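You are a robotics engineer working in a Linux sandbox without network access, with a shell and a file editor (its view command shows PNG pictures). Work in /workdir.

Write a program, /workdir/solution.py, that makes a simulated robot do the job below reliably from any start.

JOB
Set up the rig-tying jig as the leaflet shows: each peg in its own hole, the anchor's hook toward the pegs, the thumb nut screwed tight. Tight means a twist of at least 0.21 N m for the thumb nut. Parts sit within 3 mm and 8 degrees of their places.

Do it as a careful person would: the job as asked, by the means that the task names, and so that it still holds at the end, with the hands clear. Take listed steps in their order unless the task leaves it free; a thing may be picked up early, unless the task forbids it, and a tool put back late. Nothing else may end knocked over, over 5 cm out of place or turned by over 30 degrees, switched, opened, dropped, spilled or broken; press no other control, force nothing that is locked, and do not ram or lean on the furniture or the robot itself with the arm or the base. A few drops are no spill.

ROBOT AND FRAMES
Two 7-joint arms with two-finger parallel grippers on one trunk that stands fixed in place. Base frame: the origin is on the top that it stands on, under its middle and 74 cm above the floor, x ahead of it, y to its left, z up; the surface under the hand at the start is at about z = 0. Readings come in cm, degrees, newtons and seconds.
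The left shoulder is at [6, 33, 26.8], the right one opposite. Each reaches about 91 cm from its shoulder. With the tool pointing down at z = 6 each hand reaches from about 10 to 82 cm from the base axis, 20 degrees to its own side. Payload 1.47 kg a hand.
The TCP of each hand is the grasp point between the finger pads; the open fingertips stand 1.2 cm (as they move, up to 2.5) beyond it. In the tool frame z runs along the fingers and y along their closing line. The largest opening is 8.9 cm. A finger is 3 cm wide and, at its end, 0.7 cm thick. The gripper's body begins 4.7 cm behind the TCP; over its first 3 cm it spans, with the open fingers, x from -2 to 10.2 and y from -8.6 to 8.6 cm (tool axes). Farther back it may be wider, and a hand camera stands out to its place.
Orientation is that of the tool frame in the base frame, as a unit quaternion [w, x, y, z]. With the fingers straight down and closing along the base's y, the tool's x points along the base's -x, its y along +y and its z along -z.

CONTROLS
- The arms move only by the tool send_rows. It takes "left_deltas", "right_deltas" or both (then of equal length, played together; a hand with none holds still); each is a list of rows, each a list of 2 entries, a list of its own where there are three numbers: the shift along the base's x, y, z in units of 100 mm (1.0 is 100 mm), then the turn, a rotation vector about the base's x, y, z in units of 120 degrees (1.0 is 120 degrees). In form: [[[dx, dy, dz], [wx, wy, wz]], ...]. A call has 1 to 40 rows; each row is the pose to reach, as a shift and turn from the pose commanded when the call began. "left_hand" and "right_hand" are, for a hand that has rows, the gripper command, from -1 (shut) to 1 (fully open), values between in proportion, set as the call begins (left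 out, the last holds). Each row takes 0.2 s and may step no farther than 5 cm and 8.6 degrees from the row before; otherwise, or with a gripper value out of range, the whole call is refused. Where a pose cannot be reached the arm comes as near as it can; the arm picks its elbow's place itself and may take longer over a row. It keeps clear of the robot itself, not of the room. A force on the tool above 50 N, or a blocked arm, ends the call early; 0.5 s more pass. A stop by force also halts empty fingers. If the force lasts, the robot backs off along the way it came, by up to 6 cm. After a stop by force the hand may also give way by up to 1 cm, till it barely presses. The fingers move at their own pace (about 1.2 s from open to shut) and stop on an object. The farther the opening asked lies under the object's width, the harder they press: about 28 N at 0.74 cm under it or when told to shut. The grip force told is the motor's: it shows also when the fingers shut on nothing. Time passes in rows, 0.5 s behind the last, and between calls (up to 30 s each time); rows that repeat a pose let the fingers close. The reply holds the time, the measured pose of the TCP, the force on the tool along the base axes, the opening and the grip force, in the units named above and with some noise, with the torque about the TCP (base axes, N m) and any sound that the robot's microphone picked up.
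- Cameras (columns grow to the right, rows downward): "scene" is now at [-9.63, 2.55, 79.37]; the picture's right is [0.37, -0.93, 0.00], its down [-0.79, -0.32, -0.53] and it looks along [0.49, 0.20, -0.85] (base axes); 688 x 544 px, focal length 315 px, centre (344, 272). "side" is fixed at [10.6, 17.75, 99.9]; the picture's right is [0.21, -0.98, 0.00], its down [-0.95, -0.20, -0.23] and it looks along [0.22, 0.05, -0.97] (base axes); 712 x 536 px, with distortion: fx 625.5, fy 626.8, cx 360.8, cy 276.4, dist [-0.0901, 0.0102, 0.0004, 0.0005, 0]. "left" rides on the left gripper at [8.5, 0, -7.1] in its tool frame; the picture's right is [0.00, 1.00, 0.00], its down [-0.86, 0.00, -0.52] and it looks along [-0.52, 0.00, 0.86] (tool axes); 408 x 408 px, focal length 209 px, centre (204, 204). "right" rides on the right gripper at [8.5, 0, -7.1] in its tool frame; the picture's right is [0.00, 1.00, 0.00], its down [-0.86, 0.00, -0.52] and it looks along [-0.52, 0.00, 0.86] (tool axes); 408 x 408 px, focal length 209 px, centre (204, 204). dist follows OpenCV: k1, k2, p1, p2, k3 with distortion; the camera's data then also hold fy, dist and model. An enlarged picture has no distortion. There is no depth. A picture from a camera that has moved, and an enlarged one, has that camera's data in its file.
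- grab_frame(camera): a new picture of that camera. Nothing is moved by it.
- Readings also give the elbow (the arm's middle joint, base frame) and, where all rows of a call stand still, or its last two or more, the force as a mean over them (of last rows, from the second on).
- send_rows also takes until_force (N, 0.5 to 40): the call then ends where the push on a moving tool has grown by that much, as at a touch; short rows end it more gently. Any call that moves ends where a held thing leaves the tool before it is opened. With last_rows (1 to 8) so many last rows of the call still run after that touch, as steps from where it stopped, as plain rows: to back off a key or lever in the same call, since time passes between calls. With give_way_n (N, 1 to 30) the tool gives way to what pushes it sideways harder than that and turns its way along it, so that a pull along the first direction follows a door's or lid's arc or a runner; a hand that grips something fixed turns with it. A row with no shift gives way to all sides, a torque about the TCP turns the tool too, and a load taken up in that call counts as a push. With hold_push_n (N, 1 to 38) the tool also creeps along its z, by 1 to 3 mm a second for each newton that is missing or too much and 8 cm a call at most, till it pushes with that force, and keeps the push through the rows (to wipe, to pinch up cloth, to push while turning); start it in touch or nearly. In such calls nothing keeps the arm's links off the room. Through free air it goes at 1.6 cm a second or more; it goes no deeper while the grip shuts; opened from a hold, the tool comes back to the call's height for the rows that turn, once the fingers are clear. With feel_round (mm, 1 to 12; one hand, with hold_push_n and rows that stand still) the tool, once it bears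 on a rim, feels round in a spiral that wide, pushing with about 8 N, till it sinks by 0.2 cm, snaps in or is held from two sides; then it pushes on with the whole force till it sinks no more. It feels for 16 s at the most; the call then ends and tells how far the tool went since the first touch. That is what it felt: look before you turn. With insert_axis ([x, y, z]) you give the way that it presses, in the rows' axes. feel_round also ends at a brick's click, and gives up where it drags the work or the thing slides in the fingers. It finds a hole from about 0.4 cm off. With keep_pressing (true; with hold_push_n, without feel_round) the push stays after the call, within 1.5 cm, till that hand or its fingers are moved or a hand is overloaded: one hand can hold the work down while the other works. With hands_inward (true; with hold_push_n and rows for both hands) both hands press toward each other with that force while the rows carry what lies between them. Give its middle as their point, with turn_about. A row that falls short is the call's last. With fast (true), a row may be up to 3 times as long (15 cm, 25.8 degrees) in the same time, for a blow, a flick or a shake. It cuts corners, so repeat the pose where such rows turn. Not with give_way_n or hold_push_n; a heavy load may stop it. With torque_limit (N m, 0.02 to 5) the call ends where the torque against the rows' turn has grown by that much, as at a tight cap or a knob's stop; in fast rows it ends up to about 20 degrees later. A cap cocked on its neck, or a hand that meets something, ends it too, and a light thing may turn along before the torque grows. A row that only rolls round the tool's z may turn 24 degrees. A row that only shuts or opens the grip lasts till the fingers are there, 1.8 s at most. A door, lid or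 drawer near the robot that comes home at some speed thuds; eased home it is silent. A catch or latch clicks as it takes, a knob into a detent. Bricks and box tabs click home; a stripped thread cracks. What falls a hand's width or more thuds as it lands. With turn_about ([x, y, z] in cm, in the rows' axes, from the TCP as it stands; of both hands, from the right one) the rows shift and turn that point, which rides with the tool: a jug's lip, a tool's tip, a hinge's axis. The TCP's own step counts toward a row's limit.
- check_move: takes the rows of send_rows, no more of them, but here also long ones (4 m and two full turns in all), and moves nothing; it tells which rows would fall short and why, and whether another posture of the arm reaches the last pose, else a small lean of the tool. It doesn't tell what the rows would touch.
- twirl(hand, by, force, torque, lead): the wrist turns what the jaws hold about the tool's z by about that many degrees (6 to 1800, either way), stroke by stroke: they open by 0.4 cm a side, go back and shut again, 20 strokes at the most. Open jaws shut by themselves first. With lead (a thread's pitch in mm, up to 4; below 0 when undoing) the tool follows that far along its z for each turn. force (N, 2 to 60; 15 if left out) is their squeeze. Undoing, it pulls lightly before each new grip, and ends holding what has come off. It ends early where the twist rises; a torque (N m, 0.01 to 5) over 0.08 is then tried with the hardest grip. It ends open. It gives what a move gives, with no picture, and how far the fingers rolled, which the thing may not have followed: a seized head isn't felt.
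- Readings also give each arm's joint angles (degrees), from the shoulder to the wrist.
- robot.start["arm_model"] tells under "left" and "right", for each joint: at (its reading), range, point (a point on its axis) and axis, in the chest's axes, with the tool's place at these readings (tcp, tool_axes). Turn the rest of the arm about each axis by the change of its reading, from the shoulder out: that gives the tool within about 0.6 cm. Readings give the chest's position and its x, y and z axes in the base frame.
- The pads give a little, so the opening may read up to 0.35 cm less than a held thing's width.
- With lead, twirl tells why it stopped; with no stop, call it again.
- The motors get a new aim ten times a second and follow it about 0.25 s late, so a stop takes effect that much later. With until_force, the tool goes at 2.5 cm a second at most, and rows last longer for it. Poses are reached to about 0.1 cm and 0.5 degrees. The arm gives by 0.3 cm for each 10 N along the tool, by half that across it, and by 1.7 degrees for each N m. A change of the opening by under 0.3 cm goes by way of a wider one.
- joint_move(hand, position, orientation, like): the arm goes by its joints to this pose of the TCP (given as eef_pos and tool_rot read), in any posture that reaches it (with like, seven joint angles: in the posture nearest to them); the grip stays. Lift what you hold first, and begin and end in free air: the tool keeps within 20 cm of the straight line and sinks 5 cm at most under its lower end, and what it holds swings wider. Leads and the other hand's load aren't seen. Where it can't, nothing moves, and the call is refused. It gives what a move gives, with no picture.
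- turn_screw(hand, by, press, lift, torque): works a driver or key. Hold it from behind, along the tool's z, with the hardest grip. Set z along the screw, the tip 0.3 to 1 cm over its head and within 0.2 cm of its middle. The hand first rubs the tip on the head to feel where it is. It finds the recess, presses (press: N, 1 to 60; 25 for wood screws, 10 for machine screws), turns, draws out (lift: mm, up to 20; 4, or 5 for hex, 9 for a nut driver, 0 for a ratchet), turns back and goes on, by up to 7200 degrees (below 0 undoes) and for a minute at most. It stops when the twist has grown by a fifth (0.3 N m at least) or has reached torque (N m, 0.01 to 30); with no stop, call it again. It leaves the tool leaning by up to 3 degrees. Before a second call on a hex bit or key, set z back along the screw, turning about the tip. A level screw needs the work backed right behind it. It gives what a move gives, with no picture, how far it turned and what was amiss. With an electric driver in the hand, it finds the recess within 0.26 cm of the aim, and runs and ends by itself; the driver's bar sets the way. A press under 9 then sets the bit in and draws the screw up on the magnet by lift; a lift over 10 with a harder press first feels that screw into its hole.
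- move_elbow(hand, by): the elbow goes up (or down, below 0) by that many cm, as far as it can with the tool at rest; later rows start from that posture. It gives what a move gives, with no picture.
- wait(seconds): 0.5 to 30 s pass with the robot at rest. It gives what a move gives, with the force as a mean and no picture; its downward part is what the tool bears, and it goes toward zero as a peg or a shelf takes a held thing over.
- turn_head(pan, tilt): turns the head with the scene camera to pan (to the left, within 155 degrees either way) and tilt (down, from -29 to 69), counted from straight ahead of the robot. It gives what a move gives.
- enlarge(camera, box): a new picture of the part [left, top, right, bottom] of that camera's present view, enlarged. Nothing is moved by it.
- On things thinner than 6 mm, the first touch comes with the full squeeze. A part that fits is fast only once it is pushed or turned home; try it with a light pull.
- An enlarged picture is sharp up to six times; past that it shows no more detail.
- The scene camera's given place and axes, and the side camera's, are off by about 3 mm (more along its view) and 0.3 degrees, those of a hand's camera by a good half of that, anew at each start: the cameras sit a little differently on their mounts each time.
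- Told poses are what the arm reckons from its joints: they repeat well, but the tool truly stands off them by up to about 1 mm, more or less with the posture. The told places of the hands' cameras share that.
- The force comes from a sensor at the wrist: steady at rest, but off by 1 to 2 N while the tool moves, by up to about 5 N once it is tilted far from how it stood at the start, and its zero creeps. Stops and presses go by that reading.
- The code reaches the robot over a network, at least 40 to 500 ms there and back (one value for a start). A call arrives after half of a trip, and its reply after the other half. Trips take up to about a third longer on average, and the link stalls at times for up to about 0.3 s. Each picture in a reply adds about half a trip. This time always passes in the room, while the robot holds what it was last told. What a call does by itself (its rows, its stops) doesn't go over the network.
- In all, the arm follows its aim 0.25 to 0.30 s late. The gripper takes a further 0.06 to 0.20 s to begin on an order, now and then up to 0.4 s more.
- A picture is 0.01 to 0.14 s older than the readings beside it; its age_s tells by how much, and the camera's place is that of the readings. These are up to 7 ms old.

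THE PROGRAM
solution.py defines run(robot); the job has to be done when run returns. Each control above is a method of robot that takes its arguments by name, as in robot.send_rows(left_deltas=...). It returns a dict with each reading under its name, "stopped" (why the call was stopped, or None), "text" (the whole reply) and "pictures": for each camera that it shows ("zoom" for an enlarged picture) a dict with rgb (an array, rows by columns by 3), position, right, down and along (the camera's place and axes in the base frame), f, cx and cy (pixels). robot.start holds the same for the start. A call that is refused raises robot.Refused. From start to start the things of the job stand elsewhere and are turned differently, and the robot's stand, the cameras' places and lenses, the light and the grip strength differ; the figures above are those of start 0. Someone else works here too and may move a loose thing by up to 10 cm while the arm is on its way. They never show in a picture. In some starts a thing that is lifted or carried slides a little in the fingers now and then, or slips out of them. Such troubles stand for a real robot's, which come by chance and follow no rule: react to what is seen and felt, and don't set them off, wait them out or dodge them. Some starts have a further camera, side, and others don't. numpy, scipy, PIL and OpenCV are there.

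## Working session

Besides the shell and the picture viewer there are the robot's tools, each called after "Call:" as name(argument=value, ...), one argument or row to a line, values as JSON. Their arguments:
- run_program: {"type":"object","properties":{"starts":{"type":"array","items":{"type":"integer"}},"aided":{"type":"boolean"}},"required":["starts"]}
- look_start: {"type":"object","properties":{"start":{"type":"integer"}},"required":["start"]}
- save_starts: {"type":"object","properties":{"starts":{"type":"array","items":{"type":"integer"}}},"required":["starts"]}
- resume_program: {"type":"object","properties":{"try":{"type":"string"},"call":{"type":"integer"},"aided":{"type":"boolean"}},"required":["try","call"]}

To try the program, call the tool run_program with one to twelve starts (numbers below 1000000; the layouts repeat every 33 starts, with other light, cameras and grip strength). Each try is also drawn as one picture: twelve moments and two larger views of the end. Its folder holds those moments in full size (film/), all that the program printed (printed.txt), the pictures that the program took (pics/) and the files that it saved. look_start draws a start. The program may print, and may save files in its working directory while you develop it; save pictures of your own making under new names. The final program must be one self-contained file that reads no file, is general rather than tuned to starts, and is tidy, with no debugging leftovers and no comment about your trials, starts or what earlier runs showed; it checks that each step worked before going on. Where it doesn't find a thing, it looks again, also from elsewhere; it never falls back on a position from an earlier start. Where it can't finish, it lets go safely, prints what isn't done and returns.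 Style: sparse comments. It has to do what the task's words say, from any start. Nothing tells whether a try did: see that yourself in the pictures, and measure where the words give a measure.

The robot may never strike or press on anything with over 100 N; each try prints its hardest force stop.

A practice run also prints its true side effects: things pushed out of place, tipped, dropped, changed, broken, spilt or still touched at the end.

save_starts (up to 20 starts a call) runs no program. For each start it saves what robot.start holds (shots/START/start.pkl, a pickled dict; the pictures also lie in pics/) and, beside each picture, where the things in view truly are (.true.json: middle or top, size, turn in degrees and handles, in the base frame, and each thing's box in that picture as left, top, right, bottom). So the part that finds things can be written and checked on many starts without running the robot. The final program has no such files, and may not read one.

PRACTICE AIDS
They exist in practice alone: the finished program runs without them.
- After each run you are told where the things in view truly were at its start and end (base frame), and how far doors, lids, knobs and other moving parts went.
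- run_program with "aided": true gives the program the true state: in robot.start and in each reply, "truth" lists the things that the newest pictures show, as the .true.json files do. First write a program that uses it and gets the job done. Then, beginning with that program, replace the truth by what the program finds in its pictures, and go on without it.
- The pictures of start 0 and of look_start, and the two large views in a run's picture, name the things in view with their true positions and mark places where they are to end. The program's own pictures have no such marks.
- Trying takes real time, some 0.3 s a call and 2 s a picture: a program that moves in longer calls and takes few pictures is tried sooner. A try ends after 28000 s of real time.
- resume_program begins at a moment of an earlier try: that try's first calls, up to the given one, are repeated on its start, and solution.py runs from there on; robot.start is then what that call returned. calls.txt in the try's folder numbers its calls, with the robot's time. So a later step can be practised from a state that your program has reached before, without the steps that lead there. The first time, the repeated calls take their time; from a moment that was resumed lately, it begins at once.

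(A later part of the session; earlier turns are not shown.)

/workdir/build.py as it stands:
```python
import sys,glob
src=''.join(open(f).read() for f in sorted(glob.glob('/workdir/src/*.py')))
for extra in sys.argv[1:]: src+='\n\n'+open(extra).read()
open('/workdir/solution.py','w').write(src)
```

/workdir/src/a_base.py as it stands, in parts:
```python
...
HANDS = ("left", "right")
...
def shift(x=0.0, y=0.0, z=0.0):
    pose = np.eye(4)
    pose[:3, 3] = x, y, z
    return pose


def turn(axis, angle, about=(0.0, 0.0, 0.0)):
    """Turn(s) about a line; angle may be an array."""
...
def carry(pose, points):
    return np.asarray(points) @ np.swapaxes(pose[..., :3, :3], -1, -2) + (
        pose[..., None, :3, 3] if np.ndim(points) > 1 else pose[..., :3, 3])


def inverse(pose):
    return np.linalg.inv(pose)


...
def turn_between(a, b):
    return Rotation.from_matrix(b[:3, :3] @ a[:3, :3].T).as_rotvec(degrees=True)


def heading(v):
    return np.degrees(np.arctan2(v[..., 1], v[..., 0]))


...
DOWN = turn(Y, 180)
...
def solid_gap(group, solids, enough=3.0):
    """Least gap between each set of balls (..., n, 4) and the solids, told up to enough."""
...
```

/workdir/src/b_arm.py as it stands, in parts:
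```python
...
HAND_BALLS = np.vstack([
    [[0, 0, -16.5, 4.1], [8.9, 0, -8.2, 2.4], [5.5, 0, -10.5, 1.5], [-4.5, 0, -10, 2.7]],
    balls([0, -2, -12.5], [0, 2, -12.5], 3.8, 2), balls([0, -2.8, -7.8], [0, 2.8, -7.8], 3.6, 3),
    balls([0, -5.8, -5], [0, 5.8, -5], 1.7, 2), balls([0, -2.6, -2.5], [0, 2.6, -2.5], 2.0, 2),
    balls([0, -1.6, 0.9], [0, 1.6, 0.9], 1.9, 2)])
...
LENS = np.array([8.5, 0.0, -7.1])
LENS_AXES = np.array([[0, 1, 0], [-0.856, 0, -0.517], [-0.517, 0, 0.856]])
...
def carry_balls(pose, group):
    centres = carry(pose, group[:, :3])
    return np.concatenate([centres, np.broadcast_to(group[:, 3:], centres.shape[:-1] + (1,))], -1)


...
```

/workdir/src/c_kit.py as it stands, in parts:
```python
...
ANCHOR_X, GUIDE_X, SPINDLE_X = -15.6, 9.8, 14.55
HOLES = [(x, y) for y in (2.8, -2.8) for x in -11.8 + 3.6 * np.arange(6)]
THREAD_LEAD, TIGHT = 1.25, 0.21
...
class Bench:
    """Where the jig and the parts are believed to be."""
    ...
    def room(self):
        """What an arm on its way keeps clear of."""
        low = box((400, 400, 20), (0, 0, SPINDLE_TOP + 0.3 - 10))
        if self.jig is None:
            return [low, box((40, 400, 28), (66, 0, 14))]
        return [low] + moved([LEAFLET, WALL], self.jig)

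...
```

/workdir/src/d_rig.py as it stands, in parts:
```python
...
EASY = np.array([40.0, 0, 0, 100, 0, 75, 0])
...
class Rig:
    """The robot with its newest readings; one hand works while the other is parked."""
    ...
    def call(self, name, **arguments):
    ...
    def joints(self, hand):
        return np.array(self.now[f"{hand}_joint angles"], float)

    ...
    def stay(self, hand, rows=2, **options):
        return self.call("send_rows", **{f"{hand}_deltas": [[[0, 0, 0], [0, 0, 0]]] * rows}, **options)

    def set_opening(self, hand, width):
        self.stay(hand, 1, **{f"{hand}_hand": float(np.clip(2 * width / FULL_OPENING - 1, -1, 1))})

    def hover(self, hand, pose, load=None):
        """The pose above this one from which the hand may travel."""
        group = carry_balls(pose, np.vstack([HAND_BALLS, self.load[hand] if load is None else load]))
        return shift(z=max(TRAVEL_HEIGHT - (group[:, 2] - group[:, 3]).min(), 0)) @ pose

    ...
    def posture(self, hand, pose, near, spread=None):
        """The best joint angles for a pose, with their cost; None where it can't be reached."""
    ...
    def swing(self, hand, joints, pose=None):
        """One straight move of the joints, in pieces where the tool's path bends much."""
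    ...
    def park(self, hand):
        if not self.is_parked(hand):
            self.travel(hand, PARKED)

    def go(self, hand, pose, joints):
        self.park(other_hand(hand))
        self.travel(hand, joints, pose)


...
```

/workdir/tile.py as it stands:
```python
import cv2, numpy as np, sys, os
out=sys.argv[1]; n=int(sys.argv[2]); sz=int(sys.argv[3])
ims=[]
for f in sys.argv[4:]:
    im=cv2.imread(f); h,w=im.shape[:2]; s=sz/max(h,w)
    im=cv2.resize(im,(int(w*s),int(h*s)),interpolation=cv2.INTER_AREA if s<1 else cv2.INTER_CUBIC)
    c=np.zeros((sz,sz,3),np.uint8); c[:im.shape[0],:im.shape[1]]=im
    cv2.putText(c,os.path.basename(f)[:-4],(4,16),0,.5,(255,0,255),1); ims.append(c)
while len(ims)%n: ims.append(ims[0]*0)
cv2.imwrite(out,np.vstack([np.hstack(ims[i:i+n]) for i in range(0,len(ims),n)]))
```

```bash
cd /workdir; cat runs/008_start11/log.txt; ls runs/008_start11/pics; python tile.py v/a.png 2 600 runs/008_start11/pics/00[1-9]_scene.png runs/008_start6/pics/00[1-9]_scene.png
```

```text
joint_move {'hand': 'left'} 3.4s 2.7 None []
joint_move {'hand': 'left'} 3.4s 5.3 None []
joint_move {'hand': 'left'} 6.3s 8.7 None []
joint_move {'hand': 'right'} 4.0s 11.2 None []
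joint_move {'hand': 'right'} 4.1s 13.5 None []
grab_frame {'camera': 'scene'} 1.6s None None ['taken']
000_left.json
000_left.png
000_right.json
000_right.png
000_scene.json
000_scene.png
000_side.json
000_side.png
008_scene.json
008_scene.png
```

View /workdir/v/a.png

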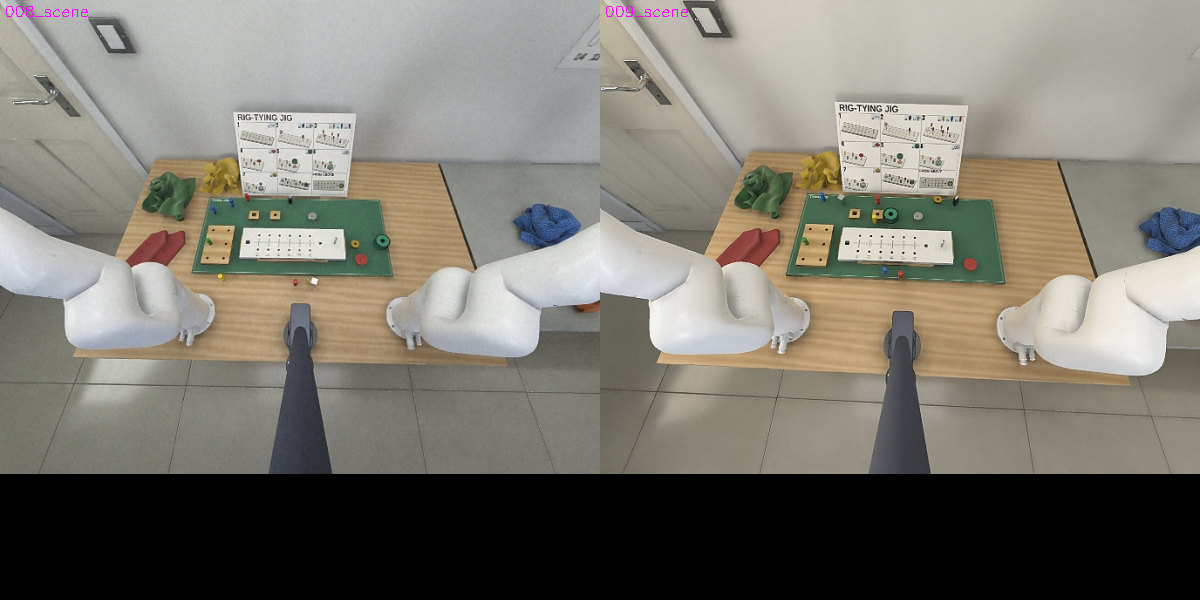

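Call:
run_program(
  starts=[11,6],
  aided=true,
)

```text
start 11: the program ran to its end; ended at 552 s after 244 calls; force stops 0; side effects: none; picture: runs/009_start11/film.png
truly, at the start (base frame, cm): red peg middle [49.3, 21.2, 3.5], turned -150.0 degrees; blue peg middle [46.7, 26.8, 3.5], turned 110.0 degrees; yellow peg middle [17.2, 25.9, 2.3], turned -134.0 degrees; blue peg middle [43.2, 33.0, 3.5], turned 130.0 degrees; red peg middle [15.9, 1.8, 2.3], turned -8.0 degrees; hook anchor middle [16.3, -3.7, 2.2], turned 72.0 degrees; line guide middle [48.7, 4.6, 3.8], turned 6.0 degrees; felt pad middle [24.7, -20.5, 2.3], turned -90.0 degrees; leader spool middle [31.5, -28.5, 2.3], turned 55.0 degrees; brake disc middle [42.2, -4.0, 2.2], turned -90.0 degrees; thumb nut middle [30.5, -18.9, 2.0], turned -48.0 degrees; green peg middle [29.7, 32.0, 3.6], turned -90.0 degrees; jig kit board middle [35.2, 3.0, 1.3], turned -90.0 degrees; jig leaflet middle [62.7, 3.0, 13.3], turned -90.0 degrees; jig base middle [30.2, 3.0, 4.2], turned -90.0 degrees; yellow reel cloth middle [62.4, 33.5, 1.4], its own corners [[54.8, 42.9, 0.1], [53.9, 26.5, 0.1], [68.3, 25.3, 0.1], [69.6, 43.9, 0.1]], 37% lying open
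truly, at the end (base frame, cm): red peg middle [33.1, 15.0, 4.2], turned 134.0 degrees; blue peg middle [27.5, 11.4, 4.2], turned 81.0 degrees; yellow peg middle [33.1, 4.2, 4.2], turned -166.0 degrees; blue peg middle [27.4, 0.6, 4.2], turned 120.0 degrees; red peg middle [33.0, -3.0, 4.2], turned 60.0 degrees; hook anchor middle [29.0, 14.8, 4.2], turned -64.0 degrees; line guide middle [30.2, -6.6, 4.5], turned 90.0 degrees; felt pad middle [30.2, -11.6, 3.4], turned -30.0 degrees; leader spool middle [30.2, -11.6, 4.6], turned 74.0 degrees; brake disc middle [30.2, -11.6, 5.8], turned -120.0 degrees; thumb nut middle [30.2, -11.6, 6.8], turned 168.0 degrees; red boot sock middle [17.7, 54.4, 0.5], its own corners (two of the hem, then the upper outer ends) [[35.7, 50.1, 0.8], [18.3, 62.8, 0.3], [-1.6, 52.8, 0.3], [2.0, 46.5, 1.2]], the middle of its top edge [20.5, 53.3, 0.6], 100% lying open; red boot sock middle [17.7, 48.1, 0.3], its own corners (two of the hem, then the upper outer ends) [[35.8, 43.8, 0.6], [18.3, 56.5, 0.1], [-1.8, 46.6, 0.2], [2.0, 40.0, 0.6]], the middle of its top edge [20.5, 47.0, 0.2], 100% lying open
['red peg', 'blue peg', 'yellow peg', 'blue peg', 'red peg', 'hook anchor', 'line guide', 'felt pad', 'leader spool', 'brake disc', 'thumb nut', 'red boot sock', 'red boot sock']
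{'name': 'felt pad', 'centre': [24.7, -20.5, 2.3], 'size': [4.0, 3.8, 0.3], 'yaw': -90.0, 'tilt': 0, 'foot_top_z': [2.1, 2.4]}

start 6: the program ran to its end; ended at 643 s after 243 calls; force stops 0; side effects: none; picture: runs/009_start6/film.png
truly, at the start (base frame, cm): red peg middle [47.2, 10.3, 3.5], turned 56.0 degrees; blue peg middle [47.8, 29.8, 3.5], turned -47.0 degrees; yellow peg middle [39.2, 10.7, 3.5], turned 16.0 degrees; blue peg middle [20.8, 6.0, 3.5], turned 149.0 degrees; red peg middle [19.7, 1.1, 3.5], turned -57.0 degrees; hook anchor middle [47.2, 23.5, 3.4], turned 65.0 degrees; line guide middle [48.2, -17.1, 3.8], turned -128.0 degrees; felt pad middle [24.7, -20.5, 2.3], turned -90.0 degrees; leader spool middle [41.9, 5.4, 2.3], turned 89.0 degrees; brake disc middle [42.2, -4.0, 2.2], turned -90.0 degrees; thumb nut middle [49.4, -11.0, 2.0], turned -63.0 degrees; jig leaflet middle [62.7, 3.0, 13.3], turned -90.0 degrees; jig base middle [30.2, 3.0, 4.2], turned -90.0 degrees; jig kit board middle [35.2, 3.0, 1.3], turned -90.0 degrees; green peg middle [29.7, 32.0, 3.6], turned -90.0 degrees
truly, at the end (base frame, cm): red peg middle [33.0, 15.0, 4.2], turned 104.0 degrees; blue peg middle [27.5, 11.4, 4.2], turned -75.0 degrees; yellow peg middle [33.0, 4.2, 4.2], turned 15.0 degrees; blue peg middle [27.4, 0.6, 4.2], turned 164.0 degrees; red peg middle [33.0, -3.0, 4.2], turned 15.0 degrees; hook anchor middle [30.3, 18.2, 4.1], turned -90.0 degrees; line guide middle [30.2, -6.5, 4.5], turned -90.0 degrees; felt pad middle [30.2, -11.6, 3.3], turned -31.0 degrees; leader spool middle [30.2, -11.6, 4.6], turned 60.0 degrees; brake disc middle [30.2, -11.6, 5.8], turned -106.0 degrees; thumb nut middle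 [30.2, -11.6, 6.7], turned -99.0 degrees; red boot sock middle [17.7, 54.4, 0.5], its own corners (two of the hem, then the upper outer ends) [[35.7, 50.1, 0.8], [18.3, 62.8, 0.3], [-1.6, 52.8, 0.3], [2.0, 46.5, 1.2]], the middle of its top edge [20.5, 53.3, 0.6], 100% lying open; red boot sock middle [17.7, 48.1, 0.3], its own corners (two of the hem, then the upper outer ends) [[35.8, 43.8, 0.6], [18.3, 56.5, 0.1], [-1.8, 46.6, 0.2], [2.0, 40.0, 0.6]], the middle of its top edge [20.5, 47.0, 0.2], 100% lying open
['red peg', 'blue peg', 'yellow peg', 'blue peg', 'red peg', 'hook anchor', 'line guide', 'felt pad', 'leader spool', 'brake disc', 'thumb nut', 'red boot sock', 'red boot sock']
{'name': 'felt pad', 'centre': [24.7, -20.5, 2.3], 'size': [4.0, 3.8, 0.3], 'yaw': -90.0, 'tilt': 0, 'foot_top_z': [2.1, 2.4]}
```

```bash
cd /workdir; grep -v "^joint_move\|^grab_frame\|^send_rows {} .* None \[\]\|^check_move" runs/009_start11/log.txt | cut -c1-260 | sed -n '1,45p'; echo ......; grep -v "^joint_move\|^grab_frame\|^send_rows {} .* None \[\]\|^check_move" runs/009_start11/log.txt | cut -c1-420 | sed -n '/^felt/,$p' | grep -v "^send_rows.*None \[\]"
```

```text
anchor right plan 1.3s cost 2.0 [0.   0.   4.54] 0.0 [ 74. -26.  -3. 157.  -2.  50.   0.]
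send_rows {'right_hand': -0.1910112359550562} 1.5s 20.9 None ["right joints allow a turn about the tool's z of: [230.0, -220.0]"]
   truth [16.3, -3.7, 2.2] 72.0 0 [0.0, 4.3]
  can True
send_rows {} 1.1s 22.9 None ["right joints allow a turn about the tool's z of: [220.0, -220.0]"]
send_rows {'until_force': 6} 1.4s 25.2 None ["right joints allow a turn about the tool's z of: [180.0, -180.0]"]
   at [16.1  -4.36  4.56] F [ 0.2 -0.1  0.3] w 3.59 0.0 None
   err [ 0.   -0.04 -0.03] [ 0.11 -0.35 -0.18]
send_rows {'right_hand': -0.7752808988764045} 1.5s 26.4 None ["right joints allow a turn about the tool's z of: [180.0, -180.0]"]
   shut [16.1  -4.36  4.56] F [ 0.2 -0.1  0.4] w 1.99 21.1 None
send_rows {} 1.8s 28.3 None ["right joints allow a turn about the tool's z of: [230.0, -220.0]"]
   up [16.08 -4.33 14.38] F [ 0.2 -0.4 -0.4] w 1.99 21.0 None
   truth [16.3, -3.6, 12.0] 72.0 0 [9.8, 14.1]
   exp [16.07 -4.33 11.99]
send_rows {} 2.1s 34.4 None ["right joints allow a turn about the tool's z of: [50.0, -360.0]"]
send_rows {} 0.9s 35.5 None ["right joints allow a turn about the tool's z of: [50.0, -360.0]"]
   over [30.22 18.59  8.39] F [ 0.2 -0.2  0.2] w 1.01 0.0 None
   truth [28.9, 14.8, 4.2] -64.0 90 [3.2, 5.2]
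   exp [30.22 18.59  6.  ]
send_rows {'until_force': 4} 2.1s 39.2 None ["right joints allow a turn about the tool's z of: [50.0, -360.0]"]
   in1 [30.21 18.62  7.09] F [ 0.1 -0.4  0.2] w 1.01 0.0 None
   left 0.5520458350400919
send_rows {'until_force': 8} 1.8s 41.3 None ["right joints allow a turn about the tool's z of: [50.0, -360.0]"]
   in2 [30.17 18.63  6.22] F [ 0.2 -0.2  0.3] w 1.01 0.0 None
   left -0.31795416495990825
send_rows {'hold_push_n': 12} 2.9s 43.2 None ["right joints allow a turn about the tool's z of: [50.0, -360.0]"]
   push [30.19 18.68  5.75] F [-3.  -6.  12.5] w 1.01 0.4 None
   left -0.787954164959908
send_rows {'right_hand': -0.1910112359550562} 2.3s 45.1 None ["right joints allow a turn about the tool's z of: [50.0, -360.0]"]
send_rows {} 1.9s 46.8 None ["right joints allow a turn about the tool's z of: [50.0, -360.0]"]
   truth [28.9, 14.8, 4.2] -64.0 90 [3.2, 5.2]
   goal [30.2  18.6   4.15]
guide right plan 0.5s cost 0.5 [0.   0.   4.54] 0.0 [ 55.  25. -16. 100.   8.  56. 120.]
send_rows {} 1.0s 48.5 None ["right joints allow a turn about the tool's z of: [30.0, -360.0]"]
send_rows {'right_hand': -0.2808988764044944} 0.9s 51.5 None ["right joints allow a turn about the tool's z of: [60.0, -330.0]"]
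   truth [48.7, 4.6, 3.8] 6.0 0 [1.2, 6.3]
  can True
send_rows {} 1.0s 53.2 None ["right joints allow a turn about the tool's z of: [80.0, -330.0]"]
send_rows {'until_force': 6} 1.5s 55.5 None ["right joints allow a turn about the tool's z of: [80.0, -330.0]"]
   at [48.7   4.65  5.8 ] F [ 0.  -0.1  0.2] w 3.16 0.1 None
   err [0.   0.05 0.01] [0.4  0.1  0.09]
send_rows {'right_hand': -0.8651685393258427} 1.7s 57.0 None ["right joints allow a turn about the tool's z of: [80.0, -330.0]"]
   shut [48.7   4.65  5.81] F [ 0.1 -0.3  0.4] w 1.6 22.2 None
send_rows {} 2.7s 58.9 None ["right joints allow a turn about the tool's z of: [60.0, -330.0]"]
   up [48.72  4.6  13.78] F [ 0.2 -0.2  0.1] w 1.6 22.3 None
......
felt pad left plan 0.2s cost 0.4 [0.   0.   2.07] 0.0 [  67.   24.    4.  102.   -2.   54. -108.]
send_rows {} 1.0s 308.2 None ["left joints allow a turn about the tool's z of: [80.0, -270.0]"]
send_rows {'left_hand': 0.2584269662921348} 1.0s 311.3 None ["left joints allow a turn about the tool's z of: [70.0, -310.0]"]
   truth [24.7, -20.5, 2.3] -90.0 0 [2.1, 2.4]
  can True
send_rows {} 1.2s 313.4 None ["left joints allow a turn about the tool's z of: [100.0, -310.0]"]
send_rows {'until_force': 6} 1.7s 315.6 None ["left joints allow a turn about the tool's z of: [100.0, -320.0]"]
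   at [ 24.72 -20.52   4.25] F [-0.5 -0.1  0. ] w 5.58 0.1 None
   err [ 0.02 -0.02  0.03] [ 0.   -0.11  0.  ]
send_rows {'left_hand': -0.1685393258426966} 3.7s 317.5 None ["left joints allow a turn about the tool's z of: [100.0, -320.0]"]
   shut [ 24.72 -20.52   4.24] F [-0.4 -0.1  0.1] w 4.02 6.7 None
send_rows {} 3.1s 319.4 None ["left joints allow a turn about the tool's z of: [70.0, -310.0]"]
   up [ 24.68 -20.48  13.15] F [-0.6 -0.2  0.1] w 4.02 6.3 None
   truth [24.7, -20.5, 11.2] -90.0 2 [11.0, 11.4]
   exp [ 24.68 -20.49  11.23]
send_rows {} 1.4s 322.8 None ["left joints allow a turn about the tool's z of: [120.0, -270.0]"]
send_rows {} 1.7s 323.9 None ["left joints allow a turn about the tool's z of: [120.0, -270.0]"]
   over [ 30.26 -11.56   9.93] F [-0.6 -0.1 -0.2] w 4.02 6.8 None
   truth [30.3, -11.6, 8.0] -30.0 2 [7.8, 8.2]
   exp [ 30.26 -11.56   8.01]
send_rows {'until_force': 4} 4.7s 327.5 None ["left joints allow a turn about the tool's z of: [120.0, -270.0]"]
   in1 [ 30.22 -11.57   8.63] F [-0.4 -0.1  0. ] w 4.02 6.0 None
   left 3.361570861301601
send_rows {'until_force': 8} 5.5s 332.4 None ["left joints allow a turn about the tool's z of: [150.0, -270.0]"]
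   in2 [ 30.2  -11.55   5.82] F [-0.5 -0.3  0. ] w 4.02 6.6 None
   left 0.5515708613016006
send_rows {'left_hand': 0.2584269662921348} 1.6s 333.7 None ["left joints allow a turn about the tool's z of: [150.0, -270.0]"]
send_rows {} 1.3s 335.4 None ["left joints allow a turn about the tool's z of: [120.0, -270.0]"]
   truth [30.2, -11.6, 3.4] -30.0 0 [3.2, 3.5]
   goal [ 30.2  -11.55   3.35]
spool left plan 1.5s cost 1.0 [0.   0.   2.52] 0.0 [ 67.  45.   1.  67.  -1.  68. -72.]
send_rows {'left_hand': 0.5730337078651684} 0.9s 340.2 None ["left joints allow a turn about the tool's z of: [110.0, -270.0]"]
   truth [31.5, -28.5, 2.3] 55.0 0 [1.2, 3.4]
  can True
send_rows {} 1.3s 342.2 None ["left joints allow a turn about the tool's z of: [120.0, -270.0]"]
send_rows {'until_force': 6} 2.7s 344.5 None ["left joints allow a turn about the tool's z of: [120.0, -270.0]"]
   at [ 31.51 -28.5    3.73] F [-0.4 -0.1  0.2] w 7.06 0.0 None
   err [0.01 0.   0.01] [ 0.15 -0.07 -0.24]
send_rows {'left_hand': -0.011235955056179692} 1.8s 346.0 None ["left joints allow a turn about the tool's z of: [120.0, -270.0]"]
   shut [ 31.51 -28.5    3.73] F [-0.6 -0.4  0.4] w 5.38 22.0 None
send_rows {} 3.1s 347.9 None ["left joints allow a turn about the tool's z of: [110.0, -270.0]"]
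   up [ 31.55 -28.5   13.59] F [-0.3 -0.2  0. ] w 5.38 21.5 None
   truth [31.6, -28.5, 12.1] 55.0 0 [11.0, 13.2]
   exp [ 31.55 -28.5   12.17]
send_rows {} 2.6s 351.6 None ["left joints allow a turn about the tool's z of: [120.0, -270.0]"]
send_rows {} 1.4s 352.7 None ["left joints allow a turn about the tool's z of: [120.0, -270.0]"]
   over [ 30.19 -11.55  10.36] F [-0.6  0.  -0.2] w 5.38 21.8 None
   truth [30.2, -11.6, 8.9] 74.0 0 [7.8, 10.0]
   exp [ 30.19 -11.56   8.94]
send_rows {'until_force': 4} 3.9s 356.3 None ["left joints allow a turn about the tool's z of: [120.0, -270.0]"]
   in1 [ 30.2  -11.58   9.07] F [-0.5 -0.3 -0.2] w 5.38 21.9 None
   left 3.050472994567941
send_rows {'until_force': 8} 7.6s 361.8 None ["left joints allow a turn about the tool's z of: [150.0, -270.0]"]
   in2 [ 30.28 -11.68   6.05] F [-1.8  2.   6. ] w 5.38 21.8 None
   left 0.030472994567940503
send_rows {'hold_push_n': 12} 6.4s 363.7 None ["left joints allow a turn about the tool's z of: [150.0, -270.0]"]
   push [ 30.28 -11.69   6.05] F [-2.6  4.4 12.5] w 5.38 22.1 None
   left 0.030472994567940503
send_rows {'left_hand': 0.5730337078651684} 4.5s 365.4 None ["left joints allow a turn about the tool's z of: [150.0, -270.0]"]
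send_rows {} 1.2s 366.9 None ["left joints allow a turn about the tool's z of: [120.0, -270.0]"]
   truth [30.3, -11.7, 4.6] 74.0 0 [3.5, 5.7]
   goal [ 30.2  -11.55   4.6 ]
brake disc left plan 1.4s cost 2.7 [0.   0.   2.09] 0.0 [ 48.  16.  -2. 114.   1.  50. -60.]
send_rows {} 1.7s 369.5 None ["left joints allow a turn about the tool's z of: [120.0, -270.0]"]
send_rows {'left_hand': 0.07865168539325862} 0.9s 372.9 None ["left joints allow a turn about the tool's z of: [120.0, -270.0]"]
   truth [42.2, -4.0, 2.2] -90.0 0 [2.1, 2.4]
  can True
send_rows {} 1.4s 375.0 None ["left joints allow a turn about the tool's z of: [150.0, -270.0]"]
send_rows {'until_force': 6} 2.1s 377.3 None ["left joints allow a turn about the tool's z of: [150.0, -270.0]"]
   at [42.16 -3.99  4.25] F [-0.2 -0.1  0.1] w 4.8 0.0 None
   err [-0.04  0.01  0.06] [ 0.32 -0.04 -0.46]
send_rows {'left_hand': -0.3932584269662921} 4.0s 379.2 None ["left joints allow a turn about the tool's z of: [150.0, -270.0]"]
   shut [42.25 -3.99  4.27] F [-0.3 -0.2  0.4] w 3.2 12.8 None
send_rows {} 2.5s 381.1 None ["left joints allow a turn about the tool's z of: [120.0, -270.0]"]
   up [42.14 -4.   12.73] F [-0.4 -0.2 -0.1] w 3.2 13.4 None
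   truth [42.2, -4.0, 10.7] -90.0 0 [10.6, 10.8]
   exp [42.14 -4.01 10.74]
send_rows {} 2.8s 385.5 None ["left joints allow a turn about the tool's z of: [110.0, -290.0]"]
send_rows {} 1.3s 386.6 None ["left joints allow a turn about the tool's z of: [110.0, -290.0]"]
   over [ 30.21 -11.57   9.94] F [-0.5 -0.3  0.1] w 3.2 13.6 None
   truth [30.2, -11.5, 7.9] -121.0 0 [7.8, 8.1]
   exp [ 30.2  -11.56   7.95]
send_rows {'until_force': 4} 4.4s 390.3 None ["left joints allow a turn about the tool's z of: [110.0, -290.0]"]
   in1 [ 30.18 -11.54   8.68] F [-0.4 -0.5 -0.1] w 3.2 13.6 None
   left 0.8913763205741567
send_rows {'until_force': 8} 3.2s 391.8 None ["left joints allow a turn about the tool's z of: [110.0, -290.0]"]
   in2 [ 30.19 -11.55   8.31] F [-0.2 -0.6  0.2] w 3.2 13.1 None
   left 0.5213763205741575
send_rows {'left_hand': 0.07865168539325862} 2.1s 393.1 None ["left joints allow a turn about the tool's z of: [110.0, -290.0]"]
send_rows {} 1.3s 394.4 None ["left joints allow a turn about the tool's z of: [110.0, -290.0]"]
   truth [30.2, -11.6, 5.8] -120.0 0 [5.7, 5.9]
   goal [ 30.2  -11.55   5.8 ]
thumb nut left plan 2.3s cost 1.9 [0.  0.  2.9] 0.0 [ 62.  25.   4. 100.  -2.  55. -42.]
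send_rows {'left_hand': 0.033707865168539186} 1.6s 399.7 None ["left joints allow a turn about the tool's z of: [160.0, -250.0]"]
   truth [30.5, -18.9, 2.0] -48.0 0 [1.2, 2.7]
  can True
send_rows {} 1.2s 401.7 None ["left joints allow a turn about the tool's z of: [160.0, -250.0]"]
send_rows {'until_force': 6} 1.6s 404.0 None ["left joints allow a turn about the tool's z of: [160.0, -250.0]"]
   at [ 30.55 -18.86   4.13] F [-0.4 -0.3  0.1] w 4.56 0.1 None
   err [ 0.05  0.04 -0.02] [-0.11  0.35 -0.02]
send_rows {'left_hand': -0.550561797752809} 2.2s 405.3 None ["left joints allow a turn about the tool's z of: [160.0, -250.0]"]
   shut [ 30.54 -18.86   4.15] F [-0.2 -0.2  0.5] w 2.96 21.0 None
send_rows {} 2.9s 407.2 None ["left joints allow a turn about the tool's z of: [160.0, -250.0]"]
   up [ 30.5  -18.86  13.02] F [-0.3 -0.3 -0.4] w 2.96 20.7 None
   truth [30.5, -18.9, 10.8] -48.0 1 [10.1, 11.6]
   exp [ 30.51 -18.86  10.87]
send_rows {} 1.4s 410.2 None ["left joints allow a turn about the tool's z of: [140.0, -260.0]"]
send_rows {} 1.1s 411.2 None ["left joints allow a turn about the tool's z of: [140.0, -260.0]"]
   over [ 30.25 -11.54  10.67] F [-0.2 -0.4 -0.3] w 2.96 20.8 None
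   truth [30.3, -11.6, 8.5] -45.0 1 [7.7, 9.3]
   exp [ 30.26 -11.56   8.52]
send_rows {'until_force': 4} 5.2s 414.5 stopped in row 13 (left hand): the force on the tool changed by as much as was asked; the commanded pose now lies on the row's line, as far along as the tool got ["left joints allow a turn about the tool's z of: [140.0, -260.0]", "stopped in row 13 (left hand): the force on the tool changed by as much as was asked; the commanded pose now lies on the row's line, as far along as 
   in1 [ 30.25 -11.62   9.63] F [ 0.2 -1.8 -0.1] w 2.96 20.9 stopped in row 13 (left hand): the force on the tool changed by as much as was asked; the commanded pose now lies on the row's line, as far along as the tool got
   left 0.8285441501372546
   truth [30.2, -11.6, 7.4] -45.0 0 [6.7, 8.2]
twirl {'hand': 'left', 'by': 1440, 'lead': 1.25, 'torque': 0.3} 107.2s 478.7 None ['fingers rolled: 1020.0', 'strokes: 7']
   twirl [ 30.2  -11.59   9.21] F [-0.3 -0.2  0. ] w 4.49 0.1 None
   left 0.40854415013725465 t: 478.7 | left_eef_pos: [30.2, -11.59, 9.21] | left_tool_rot: [0.0, 0.387, 0.922, 0.004] | left_ft_force: [-0.3, -0.2, 0.0] | left_mean force: [-0.25, -0.15, 0.12] | left_wrist_torque: [0.05, -0.07, 0.0] | left_grip_width: 4.49 | left_finger_force: 0.1 | left_joint angles: [16.1, 25.7, 48.6, 117.4, -26.4, 48.3, -145.4] | left_elbow: [20.09, 24.82, 51.71] | right_eef_pos: [6.12, -86.94, 19
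   truth [30.2, -11.6, 7.1] 16.0 0 [6.3, 7.8]
twirl {'hand': 'left', 'by': 1440, 'lead': 1.25, 'torque': 0.3} 108.2s 540.9 None ['fingers rolled: 930.0', 'strokes: 6']
   twirl [ 30.11 -11.59   8.8 ] F [-0.2 -0.2  0.1] w 4.45 0.0 None
   left -0.0014558498627454952 t: 540.9 | left_eef_pos: [30.11, -11.59, 8.8] | left_tool_rot: [0.005, 0.614, 0.789, 0.004] | left_ft_force: [-0.2, -0.2, 0.1] | left_mean force: [-0.1, -0.6, -0.25] | left_wrist_torque: [0.03, -0.04, -0.01] | left_grip_width: 4.45 | left_finger_force: 0.0 | left_joint angles: [8.6, 31.0, 57.5, 117.4, -35.3, 50.1, -169.5] | left_elbow: [22.59, 26.0, 50.48] | right_eef_pos: [6.12, -86.94
   truth [30.2, -11.6, 6.8] 168.0 0 [6.0, 7.5]
send_rows {'left_hand': 0.033707865168539186} 1.1s 542.6 None ["left joints allow a turn about the tool's z of: [20.0, -360.0]"]
send_rows {} 0.9s 543.9 None ["left joints allow a turn about the tool's z of: [20.0, -360.0]"]
   truth [30.2, -11.6, 6.8] 168.0 0 [6.0, 7.5]
   goal [ 30.2  -11.55   6.65]
```

```bash
cd /workdir; cat > fl.sh <<'EOF'
#!/bin/bash
sed -e 's/"\(left\|right\) joints allow[^"]*"//' $1 | grep -v "^joint_move.* None\|^grab_frame\|^send_rows.* None \[\]\|^check_move" | cut -c1-${2:-200}
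EOF
chmod +x fl.sh; ./fl.sh runs/009_start6/log.txt | grep -v "can True\|  exp\|  err\|  at \|  up " | sed -n '1,62p'; echo ...;  ./fl.sh runs/009_start6/log.txt 160| sed -n '/^thumb/,$p' | tail -22; grep -n "stop\|leav\|left the" runs/009_start11/log.txt | head -3 | cut -c1-300; sed -n '13,24p' runs/009_start11/log.txt | cut -c1-200
```

```text
anchor right plan 1.2s cost 1.7 [0.   0.   4.54] 0.0 [ 55.  53.  -2.  52.   2.  75. -12.]
   truth [47.2, 23.5, 3.4] 65.0 0 [1.2, 5.5]
   shut [47.   22.91  5.83] F [0.  0.2 0. ] w 1.99 24.0 None
   truth [47.2, 23.5, 11.9] 65.0 1 [9.8, 14.1]
   over [30.22 18.55  8.41] F [ 0.1  0.6 -0.7] w 1.99 24.8 None
   truth [30.2, 18.1, 5.9] -90.0 1 [3.7, 8.1]
   in1 [30.23 18.6   7.1 ] F [ 0.1  0.4 -0.3] w 1.99 24.4 None
   left 0.5620458350400916
   in2 [30.28 18.67  6.54] F [-1.5 -2.   5.4] w 1.99 24.3 None
   left 0.0020458350400920366
   push [30.29 18.68  6.54] F [-3.1 -4.1 12.2] w 1.99 24.3 None
   left 0.0020458350400920366
   truth [30.2, 18.2, 4.1] -90.0 0 [1.9, 6.2]
   goal [30.2  18.6   4.15]
guide right plan 0.6s cost 0.7 [0.   0.   4.54] 0.0 [ 75.   6. -55. 129.   6.  48. 144.]
   truth [48.2, -17.1, 3.8] -128.0 0 [1.2, 6.3]
   shut [ 48.22 -17.08   5.82] F [-0.1  0.7  0.1] w 1.6 25.5 None
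   truth [48.2, -17.1, 11.7] -128.0 1 [9.2, 14.3]
   over [30.2  -6.82  8.31] F [-0.3  0.2 -0.7] w 1.6 26.1 None
   truth [30.2, -6.9, 6.3] -90.0 1 [3.7, 8.8]
send_rows {'until_force': 4} 2.9s 78.8 stopped in row 8 (right hand): the force on the tool changed by as much as was asked; the commanded pose now lies on the row's line, as far along as the tool got
   in1 [30.24 -6.75  7.82] F [-0.2  0.1  0.2] w 1.6 25.7 stopped in row 8 (right hand): the force on the tool changed by as much as was asked; the commanded pose now lies on the row's line, as far alo
   left 1.2802272774231849
send_rows {'hold_push_n': 8, 'feel_round': 3} 16.4s 87.0 stopped in row 2 (right hand): it sank and bears again, or is held from two sides; the commanded pose is now the measured one [, 'the right too
   felt [30.03 -6.59  6.54] F [0.5 0.7 0.8] w 1.6 25.6 stopped in row 2 (right hand): it sank and bears again, or is held from two sides; the commanded pose is now the measured one
   left 0.00022727742318462418
send_rows {'until_force': 8} 3.4s 88.8 stopped in row 4 (right hand): the force on the tool changed by as much as was asked; the commanded pose now lies on the row's line, as far along as the tool got
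   in2 [30.04 -6.57  6.54] F [0.3 0.1 0.9] w 1.6 25.2 stopped in row 4 (right hand): the force on the tool changed by as much as was asked; the commanded pose now lies on the row's line, as far along 
   left 0.00022727742318462418
   push [30.12 -6.54  6.49] F [-2.9 -3.2 10.7] w 1.6 25.3 None
   left -0.0497727225768152
   truth [30.1, -6.6, 4.5] -90.0 0 [1.9, 7.0]
   goal [30.2  -6.8   4.55]
red peg right plan 1.3s cost 0.6 [0.   0.   4.79] 0.0 [ 45.  29.   2.  92.  -1.  59. 126.]
   truth [47.2, 10.3, 3.5] 56.0 0 [1.2, 5.7]
   shut [47.19 10.3   6.02] F [0.4 0.3 0.1] w 1.41 22.4 None
   truth [47.3, 10.3, 11.5] 56.0 0 [9.3, 13.8]
   over [33.   14.81  8.6 ] F [-0.3  0.9 -0.1] w 1.41 22.3 None
   truth [33.0, 14.8, 6.0] 105.0 1 [3.8, 8.3]
send_rows {'until_force': 4} 4.0s 120.0 stopped in row 13 (right hand): the force on the tool changed by as much as was asked; the commanded pose now lies on the row's line, as far along as the tool g
   in1 [32.97 14.9   7.61] F [-0.4  2.2 -0.7] w 1.41 21.9 stopped in row 13 (right hand): the force on the tool changed by as much as was asked; the commanded pose now lies on the row's line, as far a
   left 0.8220458350400923
send_rows {'hold_push_n': 8, 'feel_round': 3} 33.1s 137.9 None [, 'the right tool went since the first touch: [-0.06, 0.05, 0.0]']
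   felt [32.93 14.95  6.73] F [1.9 0.6 6.9] w 1.41 22.9 None
   left -0.05795416495990757
   in2 [32.93 14.95  6.73] F [ 1.1 -0.3 10.8] w 1.41 21.5 None
   left -0.05795416495990757
   push [32.93 14.96  6.73] F [ 0.5 -1.3 12.9] w 1.41 22.9 None
   left -0.05795416495990757
   truth [33.0, 15.0, 4.2] 104.0 0 [1.9, 6.4]
   goal [33.   14.8   4.25]
blue peg left plan 1.2s cost 1.6 [0.   0.   4.79] 0.0 [ 17.  -3. -13. 135.  -1.  47. -42.]
   truth [47.8, 29.8, 3.5] -47.0 0 [1.2, 5.7]
   shut [47.81 29.83  6.04] F [-0.4 -0.4  0. ] w 1.37 24.3 None
   truth [47.8, 29.9, 11.5] -47.0 0 [9.3, 13.8]
   over [27.44 11.2   8.6 ] F [-0.3 -0.1  0. ] w 1.37 24.3 None
   truth [27.4, 11.2, 6.0] -75.0 0 [3.8, 8.3]
send_rows {'until_force': 4} 3.3s 180.8 stopped in row 9 (left hand): the force on the tool changed by as much as was asked; the commanded pose now lies on the row's line, as far along as the tool got
   in1 [27.41 11.24  7.94] F [0.2 0.8 0.4] w 1.37 24.6 stopped in row 9 (left hand): the force on the tool changed by as much as was asked; the commanded pose now lies on the row's line, as far along 
   left 1.1520458350400924
send_rows {'hold_push_n': 8, 'feel_round': 3} 5.8s 183.8 stopped in row 2 (left hand): it sank and bears again, or is held from two sides; the commanded pose is now the measured one [, 'the left tool 
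   felt [27.43 11.34  6.71] F [-0.3 -0.2  0.3] w 1.37 24.8 stopped in row 2 (left hand): it sank and bears again, or is held from two sides; the commanded pose is now the measured one
...
twirl {'hand': 'left', 'by': 1440, 'lead': 1.25, 'torque': 0.3} 97.9s 504.4 None ['fingers rolled: 930.0', 'strokes: 6']
   twirl [ 30.19 -11.57   9.35] F [-0.3 -0.2 -0.2] w 4.45 0.0 None
   left 0.5485441501372534 t: 504.4 | left_eef_pos: [30.19, -11.57, 9.35] | left_tool_rot: [-0.004, 0.383, 0.924, 0.007] | left_ft_force: [-0.3, -0.2, -0.2] | l
   truth [30.2, -11.6, 7.1] 75.0 0 [6.4, 7.9]
twirl {'hand': 'left', 'by': 1440, 'lead': 1.25, 'torque': 0.3} 106.5s 568.0 None ['fingers rolled: 930.0', 'strokes: 6']
   twirl [ 30.17 -11.62   9.19] F [-0.4  0.  -0.2] w 4.45 0.0 None
   left 0.3885441501372533 t: 568.0 | left_eef_pos: [30.17, -11.62, 9.19] | left_tool_rot: [-0.003, 0.608, 0.794, 0.006] | left_ft_force: [-0.4, 0.0, -0.2] | le
   truth [30.2, -11.6, 6.8] -134.0 0 [6.0, 7.5]
twirl {'hand': 'left', 'by': 1440, 'lead': 1.25, 'torque': 0.3} 66.5s 605.4 the twist at the wrist rose to the torque asked for ['fingers rolled: 309.0', 'strok
   twirl [ 30.16 -11.59   9.15] F [-0.5  0.1 -0.2] w 4.48 0.1 the twist at the wrist rose to the torque asked for
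   left 0.34854415013725415 t: 605.4 | left_eef_pos: [30.16, -11.59, 9.15] | left_tool_rot: [0.002, -0.052, 0.999, 0.008] | left_ft_force: [-0.5, 0.1, -0.2] | l
   truth [30.2, -11.6, 6.7] -98.0 0 [5.9, 7.4]
twirl {'hand': 'left', 'by': 1440, 'lead': 1.25, 'torque': 0.3} 24.1s 618.5 the twist at the wrist rose to the torque asked for ['fingers rolled: 1.0', 'strokes
   twirl [ 30.15 -11.56   9.1 ] F [-0.5  0.  -0.1] w 4.28 0.1 the twist at the wrist rose to the torque asked for
   left 0.29854415013725344 t: 618.5 | left_eef_pos: [30.15, -11.56, 9.1] | left_tool_rot: [0.002, -0.037, 0.999, 0.006] | left_ft_force: [-0.5, 0.0, -0.1] | le
   truth [30.2, -11.6, 6.7] -98.0 0 [5.9, 7.4]
twirl {'hand': 'left', 'by': 1440, 'lead': 1.25, 'torque': 0.3} 21.9s 631.6 the twist at the wrist rose to the torque asked for ['fingers rolled: 1.0', 'strokes
   twirl [ 30.14 -11.55   9.09] F [-0.3 -0.3 -0.1] w 4.31 0.0 the twist at the wrist rose to the torque asked for
   left 0.28854415013725365 t: 631.6 | left_eef_pos: [30.14, -11.55, 9.09] | left_tool_rot: [0.001, -0.024, 1.0, 0.005] | left_ft_force: [-0.3, -0.3, -0.1] | le
   truth [30.2, -11.6, 6.7] -99.0 0 [5.9, 7.4]
   truth [30.2, -11.6, 6.7] -99.0 0 [5.9, 7.4]
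   goal [ 30.2  -11.55   6.65]
26:joint_move {'hand': 'right'} 4.1s 32.8 stopped (right hand): the held thing left the tool; the commanded pose is now the measured one ['stopped (right hand): the held thing left the tool; the commanded pose is now the measured one']
73:send_rows {'until_force': 4} 2.8s 66.7 stopped in row 9 (right hand): the force on the tool changed by as much as was asked; the commanded pose now lies on the row's line, as far along as the tool got ["right joints allow a turn about the tool's z of: [130.0, -220.0]", "stopped in row 9 (right ha
74:   in1 [30.24 -6.73  7.79] F [ 0.2 -0.3  1. ] w 1.6 21.6 stopped in row 9 (right hand): the force on the tool changed by as much as was asked; the commanded pose now lies on the row's line, as far along as the tool got
check_move {} 0.2s None None ['every row is in reach']
  can True
send_rows {} 1.1s 22.9 None ["right joints allow a turn about the tool's z of: [220.0, -220.0]"]
send_rows {'until_force': 6} 1.4s 25.2 None ["right joints allow a turn about the tool's z of: [180.0, -180.0]"]
   at [16.1  -4.36  4.56] F [ 0.2 -0.1  0.3] w 3.59 0.0 None
   err [ 0.   -0.04 -0.03] [ 0.11 -0.35 -0.18]
send_rows {'right_hand': -0.7752808988764045} 1.5s 26.4 None ["right joints allow a turn about the tool's z of: [180.0, -180.0]"]
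   shut [16.1  -4.36  4.56] F [ 0.2 -0.1  0.4] w 1.99 21.1 None
send_rows {} 1.8s 28.3 None ["right joints allow a turn about the tool's z of: [230.0, -220.0]"]
   up [16.08 -4.33 14.38] F [ 0.2 -0.4 -0.4] w 1.99 21.0 None
grab_frame {'camera': 'right'} 0.8s None None ['taken']
   truth [16.3, -3.6, 12.0] 72.0 0 [9.8, 14.1]
```

```bash
cd /workdir; sed -i 's/^ANCHOR_X, GUIDE_X, SPINDLE_X = .*/ANCHOR_X, GUIDE_X, SPINDLE_X = -15.8, 9.6, 14.6/; s/for x in -11.8 + 3.6/for x in -12.0 + 3.6/' src/c_kit.py
cat > p_data.py <<'EOF'
import pickle,json
def run(robot):
    bench=Bench(); rig=Rig(robot,bench); rng=np.random.default_rng(int(abs(robot.start['left_eef_pos'][0])*100))
    out=[]
    def keep(tag,r,**k):
        p=list(r['pictures'].values())[0]; out.append(dict(tag=tag,truth=r.get('truth'),cam={a:b for a,b in p.items() if a!='rgb'},png=cv2.imencode('.png',p['rgb'])[1],**k)); return p
    def px(p,pt):
        d=np.array(pt)-p['position']; return np.array([p['cx']+p['f']*(d@p['right'])/(d@p['along']),p['cy']+p['f']*(d@p['down'])/(d@p['along'])]).T
    for h in HANDS: rig.park(h)
    rig.call('turn_head',pan=15,tilt=60)
    r=rig.call('grab_frame',camera='scene'); p=keep('scene',r); tr=r['truth']
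    t=[t for t in tr if t['name']=='brake disc'][0]; bench.jig=shift(t['centre'][0]-12,t['centre'][1]+7,0)@turn(Z,-90)
    c=px(p,carry(bench.jig,[[-44,-20,0],[44,-20,0],[-44,22,5],[44,22,5]])); lo,hi=c.min(0),c.max(0)
    rig.call('turn_head',pan=float(heading(bench.jig[:3,3]-[-8,0,0])),tilt=62)
    p=keep('scene',rig.call('grab_frame',camera='scene'))
    c=px(p,carry(bench.jig,[[-44,-20,0],[44,-20,0],[-44,22,5],[44,22,5]])); lo,hi=c.min(0),c.max(0)
    size=np.array([138,109]); n=np.ceil((hi-lo-16)/(size-16)).astype(int)
    for x in np.linspace(lo[0],hi[0]-size[0],n[0]):
        for y in np.linspace(lo[1],hi[1]-size[1],n[1]):
            keep('tile',rig.call('enlarge',camera='scene',box=[int(x),int(y),int(x)+138,int(y)+109]))
    c=px(p,carry(bench.jig,[[5,26,8]]))[0]; keep('leaflet',rig.call('enlarge',camera='scene',box=[int(c[0])-69,int(c[1])-54,int(c[0])+69,int(c[1])+55]))
    def zoom(h,pt,half):
        d=LENS_AXES@(carry(inverse(rig.pose(h)),np.array(pt))-LENS); u,v=np.clip(204+209.1*d[:2]/d[2],half,408-half).astype(int)
        return rig.call('enlarge',camera=h,box=[int(u-half),int(v-half),int(u+half),int(v+half)])
    h='right'; rig.set_opening(h,8.9)
    pose=shift(*carry(bench.jig,np.array([-3,0,14.])))@DOWN
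    best=None
    for yaw in range(0,360,30):
        w=rig.posture(h,pose@turn(Z,yaw),EASY)
        if w and (not best or abs(w.joints[6]+135)<abs(best[0].joints[6]+135)): best=w,pose@turn(Z,yaw)
    q=best[0].joints.copy(); rig.go(h,best[1],q)
    for i in range(4):
        if i:
            for s in(1,-1):
                T=rig.pose(h)@turn(Z,90*s); q=rig.joints(h)+[0,0,0,0,0,0,90]
                if np.linalg.norm(turn_between(rig.arms[h].pose(q),T))<20: break
            rig.swing(h,q,T)
        rig.stay(h); keep('cal',zoom(h,pose[:3,3]-11*Z,102),tool=rig.pose(h),joints=rig.joints(h))
    keep('wide',rig.call('grab_frame',camera=h),tool=rig.pose(h))
    rig.set_opening(h,3.4)
    seen={(t['name'],tuple(t['centre'])):t for o in out for t in o['truth']}
    for t in sorted(seen.values(),key=lambda t:t['centre'][1]):
        if 'size' not in t or 'jig' in t['name'] or 'green' in t['name']: continue
        for rep in range(2 if t['tilt']>3 or 'anchor' in t['name'] else 1):
            for tries in range(40):
                tilt=rng.choice([-30,0,45,60]) if rep else 0
                T=shift(*t['centre'])@turn(Z,rng.uniform(0,360))@DOWN@turn(Y,-tilt)@shift(0,0,-1.8)
                T=rig.hover(h,T,np.array([[0,0,3,2.5]])); w=rig.posture(h,T,rig.joints(h))
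                if w and w.cost<1.0+tries/15 and solid_gap(carry_balls(T,HAND_BALLS),bench.room()[1:])>2: break
            else: continue
            try: rig.go(h,T,w.joints)
            except Trouble as e: print(e); continue
            rig.stay(h,1); keep('near',zoom(h,t['centre'],56),tool=rig.pose(h),name=t['name'],centre=t['centre'],tilt=tilt)
    for u in(-20,20):
        for yaw in range(0,360,30):
            T=shift(*carry(bench.jig,np.array([u,-4,30.])))@turn(Z,yaw)@DOWN@turn(Y,20); w=rig.posture(h,T,rig.joints(h))
            if w and w.cost<2.5:
                try: rig.go(h,T,w.joints); rig.stay(h,1); keep('wide',rig.call('enlarge',camera=h,box=[82,20,326,264]),tool=rig.pose(h)); break
                except Trouble as e: print(e)
    pickle.dump(dict(jig=bench.jig,shots=out),open('data.pkl','wb'))
EOF
python build.py p_data.py
```

```text
(no output)
```

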